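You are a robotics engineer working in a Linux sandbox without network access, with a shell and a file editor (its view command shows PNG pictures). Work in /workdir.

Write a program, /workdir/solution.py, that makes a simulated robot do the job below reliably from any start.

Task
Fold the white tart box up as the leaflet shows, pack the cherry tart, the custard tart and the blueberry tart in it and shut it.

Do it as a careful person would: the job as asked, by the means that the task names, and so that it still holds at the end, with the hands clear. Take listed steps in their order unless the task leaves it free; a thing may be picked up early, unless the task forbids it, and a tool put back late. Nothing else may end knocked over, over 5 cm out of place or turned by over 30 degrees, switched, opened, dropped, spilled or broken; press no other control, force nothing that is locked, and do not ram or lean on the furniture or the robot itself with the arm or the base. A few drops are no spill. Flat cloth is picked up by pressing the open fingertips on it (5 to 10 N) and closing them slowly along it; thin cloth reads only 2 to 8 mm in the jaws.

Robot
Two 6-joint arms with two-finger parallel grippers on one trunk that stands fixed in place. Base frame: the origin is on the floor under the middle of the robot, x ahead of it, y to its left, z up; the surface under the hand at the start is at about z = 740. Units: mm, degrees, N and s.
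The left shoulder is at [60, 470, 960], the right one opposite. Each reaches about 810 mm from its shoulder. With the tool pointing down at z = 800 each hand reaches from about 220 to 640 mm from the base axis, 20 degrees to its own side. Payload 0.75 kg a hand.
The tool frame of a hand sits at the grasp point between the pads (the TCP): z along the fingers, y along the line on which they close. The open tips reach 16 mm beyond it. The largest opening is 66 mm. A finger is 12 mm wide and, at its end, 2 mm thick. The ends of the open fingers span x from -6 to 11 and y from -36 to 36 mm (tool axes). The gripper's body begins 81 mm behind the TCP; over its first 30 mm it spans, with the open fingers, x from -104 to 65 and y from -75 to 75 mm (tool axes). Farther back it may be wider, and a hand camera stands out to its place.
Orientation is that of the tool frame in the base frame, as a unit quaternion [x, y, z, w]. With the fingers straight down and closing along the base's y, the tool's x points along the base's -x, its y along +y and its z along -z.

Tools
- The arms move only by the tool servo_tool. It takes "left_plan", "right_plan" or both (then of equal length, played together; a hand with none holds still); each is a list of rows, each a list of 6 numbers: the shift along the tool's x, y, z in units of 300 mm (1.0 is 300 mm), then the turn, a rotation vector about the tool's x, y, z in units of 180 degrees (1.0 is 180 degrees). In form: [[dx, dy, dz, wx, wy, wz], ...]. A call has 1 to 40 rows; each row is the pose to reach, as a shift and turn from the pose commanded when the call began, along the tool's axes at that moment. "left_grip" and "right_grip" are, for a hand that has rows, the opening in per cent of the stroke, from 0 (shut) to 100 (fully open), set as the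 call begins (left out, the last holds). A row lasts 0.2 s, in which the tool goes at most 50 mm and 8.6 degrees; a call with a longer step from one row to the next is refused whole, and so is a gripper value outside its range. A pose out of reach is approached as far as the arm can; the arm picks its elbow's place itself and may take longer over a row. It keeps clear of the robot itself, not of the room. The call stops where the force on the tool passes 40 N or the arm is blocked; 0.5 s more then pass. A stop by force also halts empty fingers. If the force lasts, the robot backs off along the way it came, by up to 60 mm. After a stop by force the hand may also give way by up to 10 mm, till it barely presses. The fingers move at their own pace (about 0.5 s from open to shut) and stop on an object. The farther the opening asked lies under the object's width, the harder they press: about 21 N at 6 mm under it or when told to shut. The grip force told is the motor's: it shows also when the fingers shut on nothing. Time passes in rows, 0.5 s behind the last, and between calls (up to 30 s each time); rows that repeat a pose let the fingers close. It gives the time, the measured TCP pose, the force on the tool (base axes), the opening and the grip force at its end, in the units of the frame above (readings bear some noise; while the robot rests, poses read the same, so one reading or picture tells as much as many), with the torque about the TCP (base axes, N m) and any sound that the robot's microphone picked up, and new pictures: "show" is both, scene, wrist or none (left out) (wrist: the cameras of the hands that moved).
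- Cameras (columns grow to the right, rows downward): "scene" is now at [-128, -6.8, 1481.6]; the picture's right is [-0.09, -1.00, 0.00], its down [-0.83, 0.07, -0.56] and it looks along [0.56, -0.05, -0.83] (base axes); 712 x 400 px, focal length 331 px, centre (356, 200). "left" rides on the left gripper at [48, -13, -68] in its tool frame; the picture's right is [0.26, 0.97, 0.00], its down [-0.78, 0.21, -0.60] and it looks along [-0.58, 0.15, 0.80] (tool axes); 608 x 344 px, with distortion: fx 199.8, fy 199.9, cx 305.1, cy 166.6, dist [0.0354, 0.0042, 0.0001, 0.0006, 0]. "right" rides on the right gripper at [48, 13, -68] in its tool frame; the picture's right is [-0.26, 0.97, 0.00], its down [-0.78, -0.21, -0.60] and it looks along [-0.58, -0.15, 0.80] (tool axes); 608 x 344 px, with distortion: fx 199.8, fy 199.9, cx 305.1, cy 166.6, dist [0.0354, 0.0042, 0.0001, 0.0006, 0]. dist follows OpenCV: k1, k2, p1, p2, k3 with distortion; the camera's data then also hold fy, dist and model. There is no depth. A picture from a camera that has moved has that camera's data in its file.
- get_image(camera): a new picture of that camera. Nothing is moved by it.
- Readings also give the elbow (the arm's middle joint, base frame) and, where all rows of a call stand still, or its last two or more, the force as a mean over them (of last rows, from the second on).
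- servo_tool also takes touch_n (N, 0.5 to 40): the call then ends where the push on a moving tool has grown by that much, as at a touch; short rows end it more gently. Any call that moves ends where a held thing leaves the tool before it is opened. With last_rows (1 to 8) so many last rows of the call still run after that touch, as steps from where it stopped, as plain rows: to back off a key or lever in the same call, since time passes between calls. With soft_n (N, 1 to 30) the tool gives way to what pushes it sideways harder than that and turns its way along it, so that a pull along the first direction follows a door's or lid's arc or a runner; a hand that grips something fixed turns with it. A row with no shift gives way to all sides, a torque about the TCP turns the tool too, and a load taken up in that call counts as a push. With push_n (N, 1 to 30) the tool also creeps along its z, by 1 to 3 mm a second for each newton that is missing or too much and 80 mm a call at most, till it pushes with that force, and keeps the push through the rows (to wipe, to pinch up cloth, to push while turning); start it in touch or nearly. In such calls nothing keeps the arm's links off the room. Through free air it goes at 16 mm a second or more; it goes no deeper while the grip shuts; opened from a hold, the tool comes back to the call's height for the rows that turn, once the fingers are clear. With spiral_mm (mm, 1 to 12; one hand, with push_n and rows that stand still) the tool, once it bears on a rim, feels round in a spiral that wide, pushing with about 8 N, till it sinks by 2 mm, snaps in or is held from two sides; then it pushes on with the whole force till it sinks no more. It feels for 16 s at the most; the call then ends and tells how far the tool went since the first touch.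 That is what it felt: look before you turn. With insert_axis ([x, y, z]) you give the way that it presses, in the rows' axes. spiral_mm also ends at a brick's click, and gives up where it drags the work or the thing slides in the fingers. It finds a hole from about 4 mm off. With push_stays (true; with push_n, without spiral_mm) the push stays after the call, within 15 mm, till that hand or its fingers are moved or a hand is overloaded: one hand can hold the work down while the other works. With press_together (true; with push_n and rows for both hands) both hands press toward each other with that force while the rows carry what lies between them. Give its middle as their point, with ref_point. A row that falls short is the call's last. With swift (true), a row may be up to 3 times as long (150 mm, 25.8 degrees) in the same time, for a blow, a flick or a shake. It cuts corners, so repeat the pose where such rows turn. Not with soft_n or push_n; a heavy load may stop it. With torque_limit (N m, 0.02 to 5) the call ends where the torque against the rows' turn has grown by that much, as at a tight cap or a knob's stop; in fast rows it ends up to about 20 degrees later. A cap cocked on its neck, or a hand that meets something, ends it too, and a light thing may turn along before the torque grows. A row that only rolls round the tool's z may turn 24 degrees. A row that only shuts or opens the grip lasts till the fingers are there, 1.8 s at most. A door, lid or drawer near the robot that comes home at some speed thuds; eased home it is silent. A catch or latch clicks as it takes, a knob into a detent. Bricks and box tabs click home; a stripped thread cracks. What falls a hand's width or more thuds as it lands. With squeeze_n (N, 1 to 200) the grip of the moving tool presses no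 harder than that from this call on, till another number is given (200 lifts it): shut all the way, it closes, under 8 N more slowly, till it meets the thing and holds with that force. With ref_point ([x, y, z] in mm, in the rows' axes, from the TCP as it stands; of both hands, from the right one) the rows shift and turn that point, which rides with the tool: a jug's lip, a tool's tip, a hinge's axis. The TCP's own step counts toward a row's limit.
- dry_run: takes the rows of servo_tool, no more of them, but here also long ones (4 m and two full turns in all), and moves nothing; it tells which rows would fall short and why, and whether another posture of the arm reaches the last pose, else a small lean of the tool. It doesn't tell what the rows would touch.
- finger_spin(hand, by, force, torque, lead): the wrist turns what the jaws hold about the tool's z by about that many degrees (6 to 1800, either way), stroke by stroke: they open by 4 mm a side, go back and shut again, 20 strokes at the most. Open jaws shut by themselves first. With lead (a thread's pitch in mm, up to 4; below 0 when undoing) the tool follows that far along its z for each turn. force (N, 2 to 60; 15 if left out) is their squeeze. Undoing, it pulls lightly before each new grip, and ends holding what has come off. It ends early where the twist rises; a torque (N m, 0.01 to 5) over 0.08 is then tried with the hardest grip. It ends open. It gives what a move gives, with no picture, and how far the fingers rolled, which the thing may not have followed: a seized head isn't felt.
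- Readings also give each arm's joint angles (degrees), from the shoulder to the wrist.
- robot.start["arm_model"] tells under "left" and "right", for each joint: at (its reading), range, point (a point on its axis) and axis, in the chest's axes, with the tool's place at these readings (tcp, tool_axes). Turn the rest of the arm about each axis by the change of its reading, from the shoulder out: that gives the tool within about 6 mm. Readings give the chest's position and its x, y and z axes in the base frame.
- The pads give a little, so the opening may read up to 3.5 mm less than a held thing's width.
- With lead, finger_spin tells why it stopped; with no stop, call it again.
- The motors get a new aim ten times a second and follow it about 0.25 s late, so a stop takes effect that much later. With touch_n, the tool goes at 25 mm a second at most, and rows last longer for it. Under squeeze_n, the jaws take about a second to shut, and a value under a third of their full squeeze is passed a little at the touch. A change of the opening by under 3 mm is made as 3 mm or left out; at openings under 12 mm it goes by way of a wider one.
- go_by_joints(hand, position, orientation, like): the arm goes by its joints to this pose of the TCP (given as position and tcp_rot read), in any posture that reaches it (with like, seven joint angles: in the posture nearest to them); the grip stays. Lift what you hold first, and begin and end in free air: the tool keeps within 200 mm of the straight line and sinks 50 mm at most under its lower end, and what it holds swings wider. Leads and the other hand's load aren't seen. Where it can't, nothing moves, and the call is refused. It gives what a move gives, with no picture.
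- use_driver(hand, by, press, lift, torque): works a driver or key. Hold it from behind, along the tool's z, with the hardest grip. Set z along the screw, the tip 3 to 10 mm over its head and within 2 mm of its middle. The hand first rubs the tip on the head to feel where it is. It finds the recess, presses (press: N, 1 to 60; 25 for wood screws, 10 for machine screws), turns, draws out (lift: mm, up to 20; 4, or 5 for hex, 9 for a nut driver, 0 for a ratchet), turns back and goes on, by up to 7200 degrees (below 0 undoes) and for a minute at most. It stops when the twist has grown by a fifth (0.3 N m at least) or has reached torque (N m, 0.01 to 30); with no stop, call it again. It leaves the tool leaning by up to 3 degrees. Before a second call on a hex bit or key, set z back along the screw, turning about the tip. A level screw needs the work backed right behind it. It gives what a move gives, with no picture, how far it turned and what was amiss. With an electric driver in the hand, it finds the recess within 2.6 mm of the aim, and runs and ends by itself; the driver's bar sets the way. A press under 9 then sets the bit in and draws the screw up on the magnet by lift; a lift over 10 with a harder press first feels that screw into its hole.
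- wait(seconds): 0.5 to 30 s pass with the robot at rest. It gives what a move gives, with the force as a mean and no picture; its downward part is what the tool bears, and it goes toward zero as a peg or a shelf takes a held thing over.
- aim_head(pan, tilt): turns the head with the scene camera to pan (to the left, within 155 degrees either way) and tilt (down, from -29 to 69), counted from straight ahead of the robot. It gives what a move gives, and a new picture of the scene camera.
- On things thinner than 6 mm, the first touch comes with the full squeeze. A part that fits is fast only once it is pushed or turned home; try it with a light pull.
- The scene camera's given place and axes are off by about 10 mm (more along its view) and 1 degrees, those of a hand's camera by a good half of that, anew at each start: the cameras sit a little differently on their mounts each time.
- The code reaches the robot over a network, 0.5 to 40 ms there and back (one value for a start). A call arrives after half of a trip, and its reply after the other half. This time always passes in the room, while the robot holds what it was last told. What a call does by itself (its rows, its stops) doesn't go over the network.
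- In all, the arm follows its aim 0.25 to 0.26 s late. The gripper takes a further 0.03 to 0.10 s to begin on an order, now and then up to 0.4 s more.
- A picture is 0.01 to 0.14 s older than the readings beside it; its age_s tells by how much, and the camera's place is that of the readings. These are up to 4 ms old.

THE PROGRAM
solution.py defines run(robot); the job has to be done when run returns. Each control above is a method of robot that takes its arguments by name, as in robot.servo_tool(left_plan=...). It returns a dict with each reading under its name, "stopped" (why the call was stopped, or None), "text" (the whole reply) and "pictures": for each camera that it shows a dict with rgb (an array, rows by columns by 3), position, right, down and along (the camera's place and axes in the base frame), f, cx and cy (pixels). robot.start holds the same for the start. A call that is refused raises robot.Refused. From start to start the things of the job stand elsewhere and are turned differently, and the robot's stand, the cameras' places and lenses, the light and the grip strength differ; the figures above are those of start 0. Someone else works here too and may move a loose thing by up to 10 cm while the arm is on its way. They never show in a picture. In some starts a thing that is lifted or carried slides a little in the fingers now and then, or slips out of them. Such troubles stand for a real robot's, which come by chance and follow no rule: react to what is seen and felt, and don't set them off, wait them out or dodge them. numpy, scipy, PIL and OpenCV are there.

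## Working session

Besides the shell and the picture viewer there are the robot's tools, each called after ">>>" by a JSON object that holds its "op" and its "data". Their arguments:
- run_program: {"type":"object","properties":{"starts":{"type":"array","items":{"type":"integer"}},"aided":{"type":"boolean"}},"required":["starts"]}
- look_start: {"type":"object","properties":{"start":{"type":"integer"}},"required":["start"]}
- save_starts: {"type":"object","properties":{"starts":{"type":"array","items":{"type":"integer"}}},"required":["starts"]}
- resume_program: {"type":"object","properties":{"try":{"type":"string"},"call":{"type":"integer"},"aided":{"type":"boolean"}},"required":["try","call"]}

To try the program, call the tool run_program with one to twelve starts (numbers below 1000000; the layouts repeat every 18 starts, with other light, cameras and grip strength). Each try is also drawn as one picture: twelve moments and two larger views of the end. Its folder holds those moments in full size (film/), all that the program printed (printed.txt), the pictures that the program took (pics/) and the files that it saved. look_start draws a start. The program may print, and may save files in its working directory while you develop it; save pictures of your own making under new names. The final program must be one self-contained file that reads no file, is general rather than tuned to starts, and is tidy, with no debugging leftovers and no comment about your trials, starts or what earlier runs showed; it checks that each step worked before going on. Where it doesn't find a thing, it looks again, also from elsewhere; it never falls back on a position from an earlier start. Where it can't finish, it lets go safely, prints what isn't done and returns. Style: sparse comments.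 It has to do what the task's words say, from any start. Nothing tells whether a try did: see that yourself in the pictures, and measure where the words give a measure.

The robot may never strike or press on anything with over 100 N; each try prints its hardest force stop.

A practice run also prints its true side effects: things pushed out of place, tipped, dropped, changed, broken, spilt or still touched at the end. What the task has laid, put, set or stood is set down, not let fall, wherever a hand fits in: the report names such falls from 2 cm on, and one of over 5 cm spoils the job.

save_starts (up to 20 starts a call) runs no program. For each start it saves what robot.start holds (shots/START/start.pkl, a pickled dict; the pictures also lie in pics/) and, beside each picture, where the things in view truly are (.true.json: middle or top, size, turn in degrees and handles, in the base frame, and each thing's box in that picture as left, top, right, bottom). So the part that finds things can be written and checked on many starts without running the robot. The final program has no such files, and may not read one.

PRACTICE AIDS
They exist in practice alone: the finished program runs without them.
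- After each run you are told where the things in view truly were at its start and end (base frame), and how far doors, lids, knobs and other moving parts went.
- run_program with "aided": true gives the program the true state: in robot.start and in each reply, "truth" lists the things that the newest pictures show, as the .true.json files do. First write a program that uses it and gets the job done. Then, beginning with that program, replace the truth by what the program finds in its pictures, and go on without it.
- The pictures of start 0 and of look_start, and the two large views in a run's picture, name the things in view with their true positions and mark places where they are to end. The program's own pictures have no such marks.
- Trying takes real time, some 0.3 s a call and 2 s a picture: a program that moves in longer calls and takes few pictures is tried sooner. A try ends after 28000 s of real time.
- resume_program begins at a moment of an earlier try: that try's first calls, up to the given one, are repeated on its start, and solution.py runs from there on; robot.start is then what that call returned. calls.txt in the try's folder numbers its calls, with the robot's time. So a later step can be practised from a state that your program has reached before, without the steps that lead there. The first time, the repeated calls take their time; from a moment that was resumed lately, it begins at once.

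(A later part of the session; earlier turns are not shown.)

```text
truly, at the end (base frame, mm): white tart box middle [391.0, -30.0, 741.0], turned 8.0 degrees; white tart box wall top middle [404.0, -115.0, 795.0], turned to 80.2 degrees (shut 90.0, open 0.0); white tart box front wall middle [404.0, -118.0, 768.0], turned to 89.6 degrees (shut 90.0, open 0.0); white tart box inner wall middle [403.0, -111.0, 770.0], turned to 98.9 degrees (shut 90.0, open 0.0); white tart box back wall middle [378.0, 59.0, 768.0], turned to 87.7 degrees (shut 90.0, open 0.0); white tart box left side middle [308.0, -42.0, 768.0], turned to 89.7 degrees (shut 90.0, open 0.0)
truly, parts that move: white tart box left side turns from 90 (shut) to 0 (open) degrees: -0 at the start, -0 to 157.9 on the way, 89.7 at the end; white tart box left front ear turns from 90 (shut) to 0 (open) degrees: -0 at the start, -68.5 to 149.8 on the way, 89.6 at the end; white tart box left back ear turns from 90 (shut) to 0 (open) degrees: 0 at the start, -68.5 to 149.1 on the way, 90 at the end; white tart box front wall turns from 90 (shut) to 0 (open) degrees: -0 at the start, -0.1 to 90.7 on the way, 89.6 at the end; white tart box wall top turns from 90 (shut) to 0 (open) degrees: -0 at the start, -0 to 97.6 on the way, 80.2 at the end; white tart box inner wall turns from 90 (shut) to 0 (open) degrees: -0 at the start, -0 to 109.5 on the way, 98.9 at the end; white tart box back wall turns from 90 (shut) to 0 (open) degrees: -0 at the start, -0.7 to 90.5 on the way, 87.7 at the end; white tart box right side turns from 90 (shut) to 0 (open) degrees: -0 at the start, -0 to 157.9 on the way, 89.8 at the end
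The box is folded, packed and shut. calls 747 real 1991

start 131: the program ran to its end; ended at 1363 s after 781 calls; force stops 0; side effects: none; picture: runs/094_start131/film.png
truly, at the start (base frame, mm): white tart box middle [316.0, 259.0, 741.0], turned 33.0 degrees; cherry tart middle [455.0, -103.0, 751.0], turned -141.0 degrees; white tart box inside top [315.0, 260.0, 743.0], turned 33.0 degrees; custard tart middle [569.0, 186.0, 751.0], turned -167.0 degrees; blueberry tart middle [546.0, 27.0, 751.0], turned 23.0 degrees; leaflet middle [605.0, 429.0, 873.0], turned -46.0 degrees; white tart box right side middle [408.0, 319.0, 741.0], turned to -0.0 degrees (shut 90.0, open 0.0); white tart box right front ear middle [471.0, 223.0, 741.0], turned to -0.0 degrees (shut 90.0, open 0.0); white tart box right back ear middle [345.0, 415.0, 741.0], turned to 0.0 degrees (shut 90.0, open 0.0); white tart box left front ear middle [286.0, 102.0, 741.0], turned to -0.0 degrees (shut 90.0, open 0.0); white tart box inner wall middle [412.0, 112.0, 741.0], turned to -0.0 degrees (shut 90.0, open 0.0); white tart box front wall middle [379.0, 162.0, 741.0], turned to -0.0 degrees (shut 90.0, open 0.0); white tart box wall top middle [395.0, 137.0, 741.0], turned to -0.0 degrees (shut 90.0, open 0.0); white tart box back wall middle [252.0, 356.0, 741.0], turned to -0.0 degrees (shut 90.0, open 0.0); white tart box right lid wing middle [274.0, 506.0, 741.0], turned to 0.0 degrees (shut 90.0, open 0.0); white tart box left side middle [223.0, 198.0, 741.0], turned to -0.0 degrees (shut 90.0, open 0.0)
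truly, at the end (base frame, mm): white tart box middle [391.0, -31.0, 741.0], turned 8.0 degrees; leaflet middle [605.0, 429.0, 873.0], turned -46.0 degrees; white tart box wall top middle [403.0, -116.0, 795.0], turned to 81.0 degrees (shut 90.0, open 0.0); white tart box front wall middle [404.0, -119.0, 768.0], turned to 89.5 degrees (shut 90.0, open 0.0); white tart box inner wall middle [403.0, -112.0, 769.0], turned to 98.1 degrees (shut 90.0, open 0.0); white tart box back wall middle [378.0, 58.0, 768.0], turned to 87.7 degrees (shut 90.0, open 0.0); white tart box left side middle [308.0, -43.0, 768.0], turned to 89.7 degrees (shut 90.0, open 0.0)
truly, parts that move: white tart box right side turns from 90 (shut) to 0 (open) degrees: -0 at the start, -0 to 156.4 on the way, 89.7 at the end; white tart box right front ear turns from 90 (shut) to 0 (open) degrees: -0 at the start, -63.9 to 149 on the way, 89.6 at the end; white tart box right back ear turns from 90 (shut) to 0 (open) degrees: 0 at the start, -63.8 to 149.5 on the way, 90 at the end; white tart box left front ear turns from 90 (shut) to 0 (open) degrees: -0 at the start, -38.4 to 150.3 on the way, 89.6 at the end; white tart box inner wall turns from 90 (shut) to 0 (open) degrees: -0 at the start, -0.3 to 109.3 on the way, 98.1 at the end; white tart box front wall turns from 90 (shut) to 0 (open) degrees: -0 at the start, -1.3 to 90.8 on the way, 89.5 at the end; white tart box wall top turns from 90 (shut) to 0 (open) degrees: -0 at the start, -3.5 to 97.7 on the way, 81 at the end; white tart box back wall turns from 90 (shut) to 0 (open) degrees: -0 at the start, -0.5 to 90.5 on the way, 87.7 at the end
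The box is folded, packed and shut. calls 781 real 2064

start 132: the program ran to its end; ended at 1472 s after 831 calls; force stops 1, the hardest at 40 N; side effects: none; picture: runs/094_start132/film.png
truly, at the start (base frame, mm): white tart box middle [398.0, 47.0, 741.0], turned 12.0 degrees; cherry tart middle [324.0, -234.0, 751.0], turned 120.0 degrees; white tart box inside top [398.0, 49.0, 743.0], turned 12.0 degrees; custard tart middle [427.0, -218.0, 751.0], turned 20.0 degrees; blueberry tart middle [676.0, -257.0, 751.0], turned 104.0 degrees; white tart box left side middle [290.0, 24.0, 741.0], turned to -0.0 degrees (shut 90.0, open 0.0); white tart box back wall middle [374.0, 160.0, 741.0], turned to -0.0 degrees (shut 90.0, open 0.0); white tart box left back ear middle [266.0, 136.0, 741.0], turned to 0.0 degrees (shut 90.0, open 0.0); white tart box inner wall middle [435.0, -124.0, 741.0], turned to -0.0 degrees (shut 90.0, open 0.0); white tart box right side middle [507.0, 70.0, 741.0], turned to -0.0 degrees (shut 90.0, open 0.0); white tart box front wall middle [423.0, -66.0, 741.0], turned to -0.0 degrees (shut 90.0, open 0.0); white tart box wall top middle [429.0, -95.0, 741.0], turned to -0.0 degrees (shut 90.0, open 0.0); white tart box left front ear middle [314.0, -89.0, 741.0], turned to -0.0 degrees (shut 90.0, open 0.0); white tart box right back ear middle [482.0, 183.0, 741.0], turned to 0.0 degrees (shut 90.0, open 0.0); white tart box lid middle [351.0, 268.0, 741.0], turned to -0.0 degrees (shut 90.0, open 0.0); white tart box left lid wing middle [252.0, 251.0, 741.0], turned to 0.0 degrees (shut 90.0, open 0.0)
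truly, at the end (base frame, mm): white tart box middle [436.0, -2.0, 741.0], turned 8.0 degrees; white tart box wall top middle [448.0, -87.0, 795.0], turned to 81.7 degrees (shut 90.0, open 0.0); white tart box back wall middle [423.0, 87.0, 768.0], turned to 87.7 degrees (shut 90.0, open 0.0); white tart box front wall middle [448.0, -90.0, 768.0], turned to 89.5 degrees (shut 90.0, open 0.0); white tart box inner wall middle [447.0, -83.0, 769.0], turned to 97.4 degrees (shut 90.0, open 0.0)
truly, parts that move: white tart box left side turns from 90 (shut) to 0 (open) degrees: -0 at the start, -0 to 157.9 on the way, 89.9 at the end; white tart box back wall turns from 90 (shut) to 0 (open) degrees: -0 at the start, -0.7 to 90.5 on the way, 87.7 at the end; white tart box left back ear turns from 90 (shut) to 0 (open) degrees: 0 at the start, -68.6 to 149.4 on the way, 90.1 at the end; white tart box inner wall turns from 90 (shut) to 0 (open) degrees: -0 at the start, -0 to 110.4 on the way, 97.4 at the end; white tart box right side turns from 90 (shut) to 0 (open) degrees: -0 at the start, -0 to 157.4 on the way, 90.2 at the end; white tart box front wall turns from 90 (shut) to 0 (open) degrees: -0 at the start, -0.4 to 90.5 on the way, 89.5 at the end; white tart box wall top turns from 90 (shut) to 0 (open) degrees: -0 at the start, -0.7 to 97.1 on the way, 81.7 at the end; white tart box left front ear turns from 90 (shut) to 0 (open) degrees: -0 at the start, -68.6 to 149.4 on the way, 89.6 at the end
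The box is folded, packed and shut. calls 831 real 2154

start 133: the program ran to its end; ended at 1543 s after 886 calls; force stops 1, the hardest at 40 N; side effects: none; picture: runs/094_start133/film.png
truly, at the start (base frame, mm): white tart box middle [409.0, 273.0, 741.0], turned 44.0 degrees; cherry tart middle [339.0, -10.0, 751.0], turned -8.0 degrees; white tart box inside top [408.0, 275.0, 743.0], turned 44.0 degrees; custard tart middle [513.0, -42.0, 751.0], turned 33.0 degrees; blueberry tart middle [605.0, 80.0, 751.0], turned 79.0 degrees; white tart box back wall middle [328.0, 356.0, 741.0], turned to -0.0 degrees (shut 90.0, open 0.0); white tart box left back ear middle [250.0, 278.0, 741.0], turned to 0.0 degrees (shut 90.0, open 0.0); white tart box right back ear middle [408.0, 433.0, 741.0], turned to 0.0 degrees (shut 90.0, open 0.0); white tart box left side middle [330.0, 196.0, 741.0], turned to -0.0 degrees (shut 90.0, open 0.0); white tart box lid middle [251.0, 435.0, 741.0], turned to 0.0 degrees (shut 90.0, open 0.0); white tart box right side middle [488.0, 351.0, 741.0], turned to -0.0 degrees (shut 90.0, open 0.0); white tart box left lid wing middle [177.0, 367.0, 741.0], turned to 0.0 degrees (shut 90.0, open 0.0); white tart box right lid wing middle [320.0, 508.0, 741.0], turned to 0.0 degrees (shut 90.0, open 0.0); leaflet middle [591.0, 480.0, 873.0], turned -38.0 degrees; white tart box left front ear middle [411.0, 114.0, 741.0], turned to -0.0 degrees (shut 90.0, open 0.0); white tart box front wall middle [491.0, 191.0, 741.0], turned to -0.0 degrees (shut 90.0, open 0.0)
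truly, at the end (base frame, mm): white tart box middle [393.0, -22.0, 741.0], turned 7.0 degrees; leaflet middle [591.0, 480.0, 873.0], turned -38.0 degrees; white tart box wall top middle [403.0, -107.0, 795.0], turned to 80.4 degrees (shut 90.0, open 0.0); white tart box front wall middle [404.0, -111.0, 768.0], turned to 89.6 degrees (shut 90.0, open 0.0); white tart box inner wall middle [403.0, -104.0, 769.0], turned to 98.7 degrees (shut 90.0, open 0.0); white tart box back wall middle [382.0, 67.0, 768.0], turned to 89.4 degrees (shut 90.0, open 0.0)
truly, parts that move: white tart box back wall turns from 90 (shut) to 0 (open) degrees: -0 at the start, -0.4 to 90.5 on the way, 89.4 at the end; white tart box left back ear turns from 90 (shut) to 0 (open) degrees: 0 at the start, -63.8 to 150.5 on the way, 90.1 at the end; white tart box right back ear turns from 90 (shut) to 0 (open) degrees: 0 at the start, -70.8 to 150.6 on the way, 90 at the end; white tart box left side turns from 90 (shut) to 0 (open) degrees: -0 at the start, -0 to 156.4 on the way, 89.5 at the end; white tart box lid turns from 90 (shut) to 0 (open) degrees: 0 at the start, -0.5 to 92.8 on the way, 92.8 at the end; white tart box right side turns from 90 (shut) to 0 (open) degrees: -0 at the start, -0 to 158.6 on the way, 90.8 at the end; white tart box left lid wing turns from 90 (shut) to 0 (open) degrees: 0 at the start, -0.1 to 146.4 on the way, 88 at the end; white tart box right lid wing turns from 90 (shut) to 0 (open) degrees: 0 at the start, 0 to 150 on the way, 89 at the end
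The box is folded, packed and shut. calls 886 real 2274

start 134: the program ran to its end; ended at 1346 s after 772 calls; force stops 4, the hardest at 40 N; side effects: none; picture: runs/094_start134/film.png
truly, at the start (base frame, mm): white tart box middle [397.0, 5.0, 741.0], turned -4.0 degrees; cherry tart middle [278.0, -252.0, 751.0], turned 103.0 degrees; white tart box inside top [397.0, 6.0, 743.0], turned -4.0 degrees; custard tart middle [487.0, -296.0, 751.0], turned 114.0 degrees; blueberry tart middle [589.0, -265.0, 751.0], turned 117.0 degrees; white tart box left side middle [286.0, 12.0, 741.0], turned to -0.0 degrees (shut 90.0, open 0.0); white tart box left front ear middle [279.0, -103.0, 741.0], turned to -0.0 degrees (shut 90.0, open 0.0); white tart box left back ear middle [294.0, 127.0, 741.0], turned to 0.0 degrees (shut 90.0, open 0.0); white tart box front wall middle [389.0, -111.0, 741.0], turned to -0.0 degrees (shut 90.0, open 0.0); white tart box wall top middle [387.0, -141.0, 741.0], turned to -0.0 degrees (shut 90.0, open 0.0); white tart box back wall middle [404.0, 120.0, 741.0], turned to -0.0 degrees (shut 90.0, open 0.0); white tart box inner wall middle [385.0, -170.0, 741.0], turned to -0.0 degrees (shut 90.0, open 0.0); white tart box right side middle [507.0, -3.0, 741.0], turned to -0.0 degrees (shut 90.0, open 0.0); white tart box right front ear middle [499.0, -118.0, 741.0], turned to -0.0 degrees (shut 90.0, open 0.0); white tart box left lid wing middle [312.0, 240.0, 741.0], turned to 0.0 degrees (shut 90.0, open 0.0); white tart box right back ear middle [514.0, 112.0, 741.0], turned to 0.0 degrees (shut 90.0, open 0.0)
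truly, at the end (base frame, mm): white tart box middle [397.0, -29.0, 741.0], turned 7.0 degrees; white tart box wall top middle [408.0, -114.0, 795.0], turned to 82.3 degrees (shut 90.0, open 0.0); white tart box front wall middle [408.0, -118.0, 768.0], turned to 89.5 degrees (shut 90.0, open 0.0); white tart box inner wall middle [407.0, -111.0, 769.0], turned to 96.8 degrees (shut 90.0, open 0.0); white tart box back wall middle [386.0, 60.0, 768.0], turned to 87.7 degrees (shut 90.0, open 0.0); white tart box left side middle [314.0, -40.0, 768.0], turned to 90.3 degrees (shut 90.0, open 0.0)
truly, parts that move: white tart box left side turns from 90 (shut) to 0 (open) degrees: -0 at the start, -0 to 158 on the way, 90.3 at the end; white tart box left front ear turns from 90 (shut) to 0 (open) degrees: -0 at the start, -68.9 to 149.4 on the way, 89.6 at the end; white tart box left back ear turns from 90 (shut) to 0 (open) degrees: 0 at the start, -68.9 to 150.2 on the way, 90 at the end; white tart box front wall turns from 90 (shut) to 0 (open) degrees: -0 at the start, -0.1 to 90.5 on the way, 89.5 at the end; white tart box wall top turns from 90 (shut) to 0 (open) degrees: -0 at the start, -0 to 97.3 on the way, 82.3 at the end; white tart box back wall turns from 90 (shut) to 0 (open) degrees: -0 at the start, -1.6 to 90.5 on the way, 87.7 at the end; white tart box inner wall turns from 90 (shut) to 0 (open) degrees: -0 at the start, -0 to 109.2 on the way, 96.8 at the end; white tart box right side turns from 90 (shut) to 0 (open) degrees: -0 at the start, -0 to 158.9 on the way, 89.7 at the end
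The box is folded, packed and shut. calls 772 real 2053

start 135: the program ran to its end; ended at 1375 s after 771 calls; force stops 2, the hardest at 40 N; side effects: none; picture: runs/094_start135/film.png
truly, at the start (base frame, mm): white tart box middle [331.0, 216.0, 741.0], turned 52.0 degrees; cherry tart middle [510.0, -100.0, 751.0], turned 136.0 degrees; white tart box inside top [330.0, 217.0, 743.0], turned 52.0 degrees; custard tart middle [456.0, -14.0, 751.0], turned 125.0 degrees; blueberry tart middle [616.0, 189.0, 751.0], turned -122.0 degrees; leaflet middle [509.0, 516.0, 873.0], turned -46.0 degrees; white tart box right side middle [399.0, 303.0, 741.0], turned to -0.0 degrees (shut 90.0, open 0.0); white tart box right front ear middle [490.0, 233.0, 741.0], turned to -0.0 degrees (shut 90.0, open 0.0); white tart box right back ear middle [308.0, 374.0, 741.0], turned to 0.0 degrees (shut 90.0, open 0.0); white tart box left front ear middle [354.0, 58.0, 741.0], turned to -0.0 degrees (shut 90.0, open 0.0); white tart box left side middle [263.0, 128.0, 741.0], turned to -0.0 degrees (shut 90.0, open 0.0); white tart box front wall middle [422.0, 145.0, 741.0], turned to -0.0 degrees (shut 90.0, open 0.0); white tart box inner wall middle [469.0, 109.0, 741.0], turned to -0.0 degrees (shut 90.0, open 0.0); white tart box wall top middle [446.0, 127.0, 741.0], turned to -0.0 degrees (shut 90.0, open 0.0); white tart box back wall middle [239.0, 287.0, 741.0], turned to -0.0 degrees (shut 90.0, open 0.0); white tart box right lid wing middle [211.0, 436.0, 741.0], turned to 0.0 degrees (shut 90.0, open 0.0)
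truly, at the end (base frame, mm): white tart box middle [286.0, -140.0, 741.0], turned -21.0 degrees; cherry tart middle [288.0, -71.0, 754.0], turned -147.0 degrees; white tart box inside top [287.0, -138.0, 743.0], turned -21.0 degrees; custard tart middle [396.0, -59.0, 761.0], turned 23.0 degrees; blueberry tart middle [616.0, 189.0, 751.0], turned -122.0 degrees; leaflet middle [509.0, 516.0, 873.0], turned -46.0 degrees; white tart box wall top middle [256.0, -220.0, 795.0], turned to 80.6 degrees (shut 90.0, open 0.0); white tart box right front ear middle [307.0, -240.0, 768.0], turned to 89.6 degrees (shut 90.0, open 0.0); white tart box front wall middle [254.0, -223.0, 768.0], turned to 89.5 degrees (shut 90.0, open 0.0); white tart box inner wall middle [257.0, -217.0, 769.0], turned to 98.5 degrees (shut 90.0, open 0.0); white tart box lid flap middle [393.0, 136.0, 843.0], turned to 63.6 degrees (shut 90.0, open 0.0); white tart box right side middle [365.0, -170.0, 768.0], turned to 90.1 degrees (shut 90.0, open 0.0); white tart box left lid wing middle [288.0, 87.0, 807.0], turned to 87.9 degrees (shut 90.0, open 0.0); white tart box left side middle [208.0, -110.0, 768.0], turned to 89.9 degrees (shut 90.0, open 0.0); white tart box lid middle [365.0, 63.0, 787.0], turned to 10.6 degrees (shut 90.0, open 0.0); white tart box right back ear middle [369.0, -78.0, 768.0], turned to 86.9 degrees (shut 90.0, open 0.0)
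truly, parts that move: white tart box right side turns from 90 (shut) to 0 (open) degrees: -0 at the start, -0 to 157.6 on the way, 90.1 at the end; white tart box right front ear turns from 90 (shut) to 0 (open) degrees: -0 at the start, -67.8 to 150.1 on the way, 89.6 at the end; white tart box right back ear turns from 90 (shut) to 0 (open) degrees: 0 at the start, -67.8 to 149.6 on the way, 86.9 at the end; white tart box left front ear turns from 90 (shut) to 0 (open) degrees: -0 at the start, -66.1 to 150 on the way, 89.6 at the end; white tart box left side turns from 90 (shut) to 0 (open) degrees: -0 at the start, -0 to 157.1 on the way, 89.9 at the end; white tart box front wall turns from 90 (shut) to 0 (open) degrees: -0 at the start, -0.1 to 90.6 on the way, 89.5 at the end; white tart box inner wall turns from 90 (shut) to 0 (open) degrees: -0 at the start, -0 to 109.3 on the way, 98.5 at the end; white tart box wall top turns from 90 (shut) to 0 (open) degrees: -0 at the start, -0.2 to 96.9 on the way, 80.6 at the end
Not done: pack the tarts, shut the box (the box is lost from sight). calls 771 real 1973

start 136: the program ran to its end; ended at 2565 s after 1304 calls; force stops 1, the hardest at 40 N; side effects: none; picture: runs/094_start136/film.png
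truly, at the start (base frame, mm): white tart box middle [427.0, 34.0, 741.0], turned 1.0 degrees; cherry tart middle [333.0, -248.0, 751.0], turned -47.0 degrees; white tart box inside top [427.0, 36.0, 743.0], turned 1.0 degrees; custard tart middle [454.0, -297.0, 751.0], turned -66.0 degrees; blueberry tart middle [640.0, -253.0, 751.0], turned 46.0 degrees; white tart box left side middle [316.0, 32.0, 741.0], turned to -0.0 degrees (shut 90.0, open 0.0); white tart box left back ear middle [315.0, 148.0, 741.0], turned to 0.0 degrees (shut 90.0, open 0.0); white tart box back wall middle [426.0, 150.0, 741.0], turned to -0.0 degrees (shut 90.0, open 0.0); white tart box left front ear middle [318.0, -83.0, 741.0], turned to -0.0 degrees (shut 90.0, open 0.0); white tart box front wall middle [429.0, -82.0, 741.0], turned to -0.0 degrees (shut 90.0, open 0.0); white tart box right side middle [538.0, 36.0, 741.0], turned to -0.0 degrees (shut 90.0, open 0.0); white tart box wall top middle [429.0, -112.0, 741.0], turned to -0.0 degrees (shut 90.0, open 0.0); white tart box left lid wing middle [324.0, 262.0, 741.0], turned to 0.0 degrees (shut 90.0, open 0.0); white tart box inner wall middle [430.0, -141.0, 741.0], turned to -0.0 degrees (shut 90.0, open 0.0); white tart box right back ear middle [536.0, 151.0, 741.0], turned to 0.0 degrees (shut 90.0, open 0.0); white tart box lid middle [424.0, 260.0, 741.0], turned to 0.0 degrees (shut 90.0, open 0.0)
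truly, at the end (base frame, mm): white tart box middle [439.0, -159.0, 741.0], turned -2.0 degrees; cherry tart middle [415.0, -106.0, 754.0], turned -19.0 degrees; white tart box inside top [439.0, -157.0, 743.0], turned -2.0 degrees; custard tart middle [412.0, -184.0, 754.0], turned 22.0 degrees; blueberry tart middle [466.0, -150.0, 754.0], turned 25.0 degrees; white tart box wall top middle [435.0, -245.0, 795.0], turned to 85.5 degrees (shut 90.0, open 0.0); white tart box front wall middle [435.0, -248.0, 768.0], turned to 89.5 degrees (shut 90.0, open 0.0); white tart box inner wall middle [435.0, -241.0, 769.0], turned to 93.7 degrees (shut 90.0, open 0.0); white tart box left side middle [354.0, -155.0, 768.0], turned to 88.9 degrees (shut 90.0, open 0.0); white tart box right side middle [522.0, -163.0, 768.0], turned to 90.3 degrees (shut 90.0, open 0.0); white tart box lid flap middle [448.0, 61.0, 928.0], turned to 64.3 degrees (shut 90.0, open 0.0); white tart box left back ear middle [387.0, -69.0, 769.0], turned to 86.8 degrees (shut 90.0, open 0.0); white tart box left lid wing middle [362.0, 11.0, 856.0], turned to 77.2 degrees (shut 90.0, open 0.0)
truly, parts that move: white tart box left side turns from 90 (shut) to 0 (open) degrees: -0 at the start, -0 to 157.1 on the way, 88.9 at the end; white tart box left back ear turns from 90 (shut) to 0 (open) degrees: 0 at the start, -66.1 to 149.6 on the way, 86.8 at the end; white tart box back wall turns from 90 (shut) to 0 (open) degrees: -0 at the start, -1.1 to 90.7 on the way, 36.6 at the end; white tart box left front ear turns from 90 (shut) to 0 (open) degrees: -0 at the start, -66.1 to 150 on the way, 89.9 at the end; white tart box front wall turns from 90 (shut) to 0 (open) degrees: -0 at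 the start, -0.1 to 90.5 on the way, 89.5 at the end; white tart box right side turns from 90 (shut) to 0 (open) degrees: -0 at the start, -0 to 156.7 on the way, 90.3 at the end; white tart box wall top turns from 90 (shut) to 0 (open) degrees: -0 at the start, -0 to 97.4 on the way, 85.5 at the end; white tart box left lid wing turns from 90 (shut) to 0 (open) degrees: 0 at the start, 0 to 145.7 on the way, 77.2 at the end
Not done: shut the box (could not shut the lid). calls 1304 real 3310

start 138: the program ran to its end; ended at 1258 s after 706 calls; force stops 0; side effects: none; picture: runs/094_start138/film.png
truly, at the start (base frame, mm): white tart box middle [417.0, -8.0, 741.0], turned -3.0 degrees; cherry tart middle [585.0, -252.0, 751.0], turned 57.0 degrees; white tart box inside top [417.0, -6.0, 743.0], turned -3.0 degrees; custard tart middle [325.0, -323.0, 751.0], turned -54.0 degrees; blueberry tart middle [498.0, -298.0, 751.0], turned -8.0 degrees; white tart box left side middle [307.0, -2.0, 741.0], turned to -0.0 degrees (shut 90.0, open 0.0); white tart box left front ear middle [301.0, -117.0, 741.0], turned to -0.0 degrees (shut 90.0, open 0.0); white tart box left back ear middle [313.0, 113.0, 741.0], turned to 0.0 degrees (shut 90.0, open 0.0); white tart box front wall middle [412.0, -123.0, 741.0], turned to -0.0 degrees (shut 90.0, open 0.0); white tart box back wall middle [423.0, 108.0, 741.0], turned to -0.0 degrees (shut 90.0, open 0.0); white tart box wall top middle [410.0, -153.0, 741.0], turned to -0.0 degrees (shut 90.0, open 0.0); white tart box inner wall middle [409.0, -182.0, 741.0], turned to -0.0 degrees (shut 90.0, open 0.0); white tart box right side middle [528.0, -13.0, 741.0], turned to -0.0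 degrees (shut 90.0, open 0.0); white tart box left lid wing middle [329.0, 227.0, 741.0], turned to 0.0 degrees (shut 90.0, open 0.0); white tart box right front ear middle [522.0, -128.0, 741.0], turned to -0.0 degrees (shut 90.0, open 0.0); white tart box right back ear middle [533.0, 102.0, 741.0], turned to 0.0 degrees (shut 90.0, open 0.0)
truly, at the end (base frame, mm): white tart box middle [389.0, -28.0, 741.0], turned 7.0 degrees; white tart box wall top middle [399.0, -114.0, 795.0], turned to 88.9 degrees (shut 90.0, open 0.0); white tart box front wall middle [400.0, -117.0, 768.0], turned to 89.5 degrees (shut 90.0, open 0.0); white tart box inner wall middle [399.0, -110.0, 768.0], turned to 90.3 degrees (shut 90.0, open 0.0); white tart box back wall middle [378.0, 61.0, 768.0], turned to 88.0 degrees (shut 90.0, open 0.0); white tart box left side middle [305.0, -39.0, 768.0], turned to 89.6 degrees (shut 90.0, open 0.0)
truly, parts that move: white tart box left side turns from 90 (shut) to 0 (open) degrees: -0 at the start, -0 to 157.6 on the way, 89.6 at the end; white tart box left front ear turns from 90 (shut) to 0 (open) degrees: -0 at the start, -67.6 to 149.7 on the way, 89.6 at the end; white tart box left back ear turns from 90 (shut) to 0 (open) degrees: 0 at the start, -67.5 to 149.9 on the way, 90.1 at the end; white tart box front wall turns from 90 (shut) to 0 (open) degrees: -0 at the start, -0.1 to 90.9 on the way, 89.5 at the end; white tart box back wall turns from 90 (shut) to 0 (open) degrees: -0 at the start, -0.9 to 90.5 on the way, 88 at the end; white tart box wall top turns from 90 (shut) to 0 (open) degrees: -0 at the start, -0 to 97.2 on the way, 88.9 at the end; white tart box inner wall turns from 90 (shut) to 0 (open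) degrees: -0 at the start, -0.2 to 98.8 on the way, 90.3 at the end; white tart box right side turns from 90 (shut) to 0 (open) degrees: -0 at the start, -0 to 157.3 on the way, 90.7 at the end
The box is folded, packed and shut. calls 706 real 1902

start 144: the program ran to its end; ended at 1526 s after 909 calls; force stops 1, the hardest at 41 N; side effects: none; picture: runs/094_start144/film.png
truly, at the start (base frame, mm): white tart box middle [405.0, 266.0, 741.0], turned 67.0 degrees; cherry tart middle [355.0, 37.0, 751.0], turned 77.0 degrees; white tart box inside top [404.0, 267.0, 743.0], turned 67.0 degrees; custard tart middle [522.0, -59.0, 751.0], turned 163.0 degrees; blueberry tart middle [615.0, 45.0, 751.0], turned -29.0 degrees; leaflet middle [589.0, 468.0, 873.0], turned -38.0 degrees; white tart box right side middle [449.0, 368.0, 741.0], turned to -0.0 degrees (shut 90.0, open 0.0); white tart box right back ear middle [343.0, 413.0, 741.0], turned to 0.0 degrees (shut 90.0, open 0.0); white tart box left front ear middle [467.0, 119.0, 741.0], turned to -0.0 degrees (shut 90.0, open 0.0); white tart box right front ear middle [555.0, 322.0, 741.0], turned to -0.0 degrees (shut 90.0, open 0.0); white tart box left side middle [361.0, 165.0, 741.0], turned to -0.0 degrees (shut 90.0, open 0.0); white tart box back wall middle [299.0, 312.0, 741.0], turned to -0.0 degrees (shut 90.0, open 0.0); white tart box front wall middle [512.0, 220.0, 741.0], turned to -0.0 degrees (shut 90.0, open 0.0); white tart box wall top middle [539.0, 209.0, 741.0], turned to -0.0 degrees (shut 90.0, open 0.0); white tart box right lid wing middle [234.0, 449.0, 741.0], turned to 0.0 degrees (shut 90.0, open 0.0); white tart box inner wall middle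 [566.0, 197.0, 741.0], turned to -0.0 degrees (shut 90.0, open 0.0)
truly, at the end (base frame, mm): white tart box middle [397.0, -22.0, 741.0], turned 9.0 degrees; leaflet middle [589.0, 468.0, 873.0], turned -38.0 degrees; white tart box wall top middle [410.0, -107.0, 795.0], turned to 80.4 degrees (shut 90.0, open 0.0); white tart box front wall middle [411.0, -110.0, 768.0], turned to 89.5 degrees (shut 90.0, open 0.0); white tart box inner wall middle [410.0, -103.0, 769.0], turned to 98.7 degrees (shut 90.0, open 0.0); white tart box back wall middle [382.0, 67.0, 768.0], turned to 87.7 degrees (shut 90.0, open 0.0); white tart box left side middle [314.0, -35.0, 768.0], turned to 90.0 degrees (shut 90.0, open 0.0)
truly, parts that move: white tart box right side turns from 90 (shut) to 0 (open) degrees: -0 at the start, -0 to 156.5 on the way, 89.7 at the end; white tart box right back ear turns from 90 (shut) to 0 (open) degrees: 0 at the start, -64.1 to 149.3 on the way, 90 at the end; white tart box left front ear turns from 90 (shut) to 0 (open) degrees: -0 at the start, -68.6 to 149.8 on the way, 89.6 at the end; white tart box right front ear turns from 90 (shut) to 0 (open) degrees: -0 at the start, -64.1 to 150.3 on the way, 89.6 at the end; white tart box left side turns from 90 (shut) to 0 (open) degrees: -0 at the start, -0 to 157.9 on the way, 90 at the end; white tart box back wall turns from 90 (shut) to 0 (open) degrees: -0 at the start, -1.4 to 90.5 on the way, 87.7 at the end; white tart box front wall turns from 90 (shut) to 0 (open) degrees: -0 at the start, -0.2 to 90.8 on the way, 89.5 at the end; white tart box wall top turns from 90 (shut) to 0 (open) degrees: -0 at the start, -1.1 to 97.8 on the way, 80.4 at the end
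The box is folded, packed and shut. calls 909 real 2174
```

```bash
cd /workdir; ls; ls runs | tail -30; wc -l src/*.py
```

```text
__pycache__
old
pics
runs
shots
solution.py
src
start0
work
089_start140
089_start141
089_start142
089_start143
089_start144
089_start145
089_start146
089_start147
089_start148
089_start149
090_start126
090_start138
090_start144
091_start138
092_start138
093_start1
093_start2
093_start8
094_start127
094_start128
094_start129
094_start130
094_start131
094_start132
094_start133
094_start134
094_start135
094_start136
094_start138
094_start144
   425 src/a_base.py
    91 src/b_box.py
   404 src/c_see.py
   331 src/d_plan.py
    40 src/dev.py
   942 src/e_job.py
     4 src/f_run.py
     1 src/s.py
    89 src/x1.py
  2327 total
```

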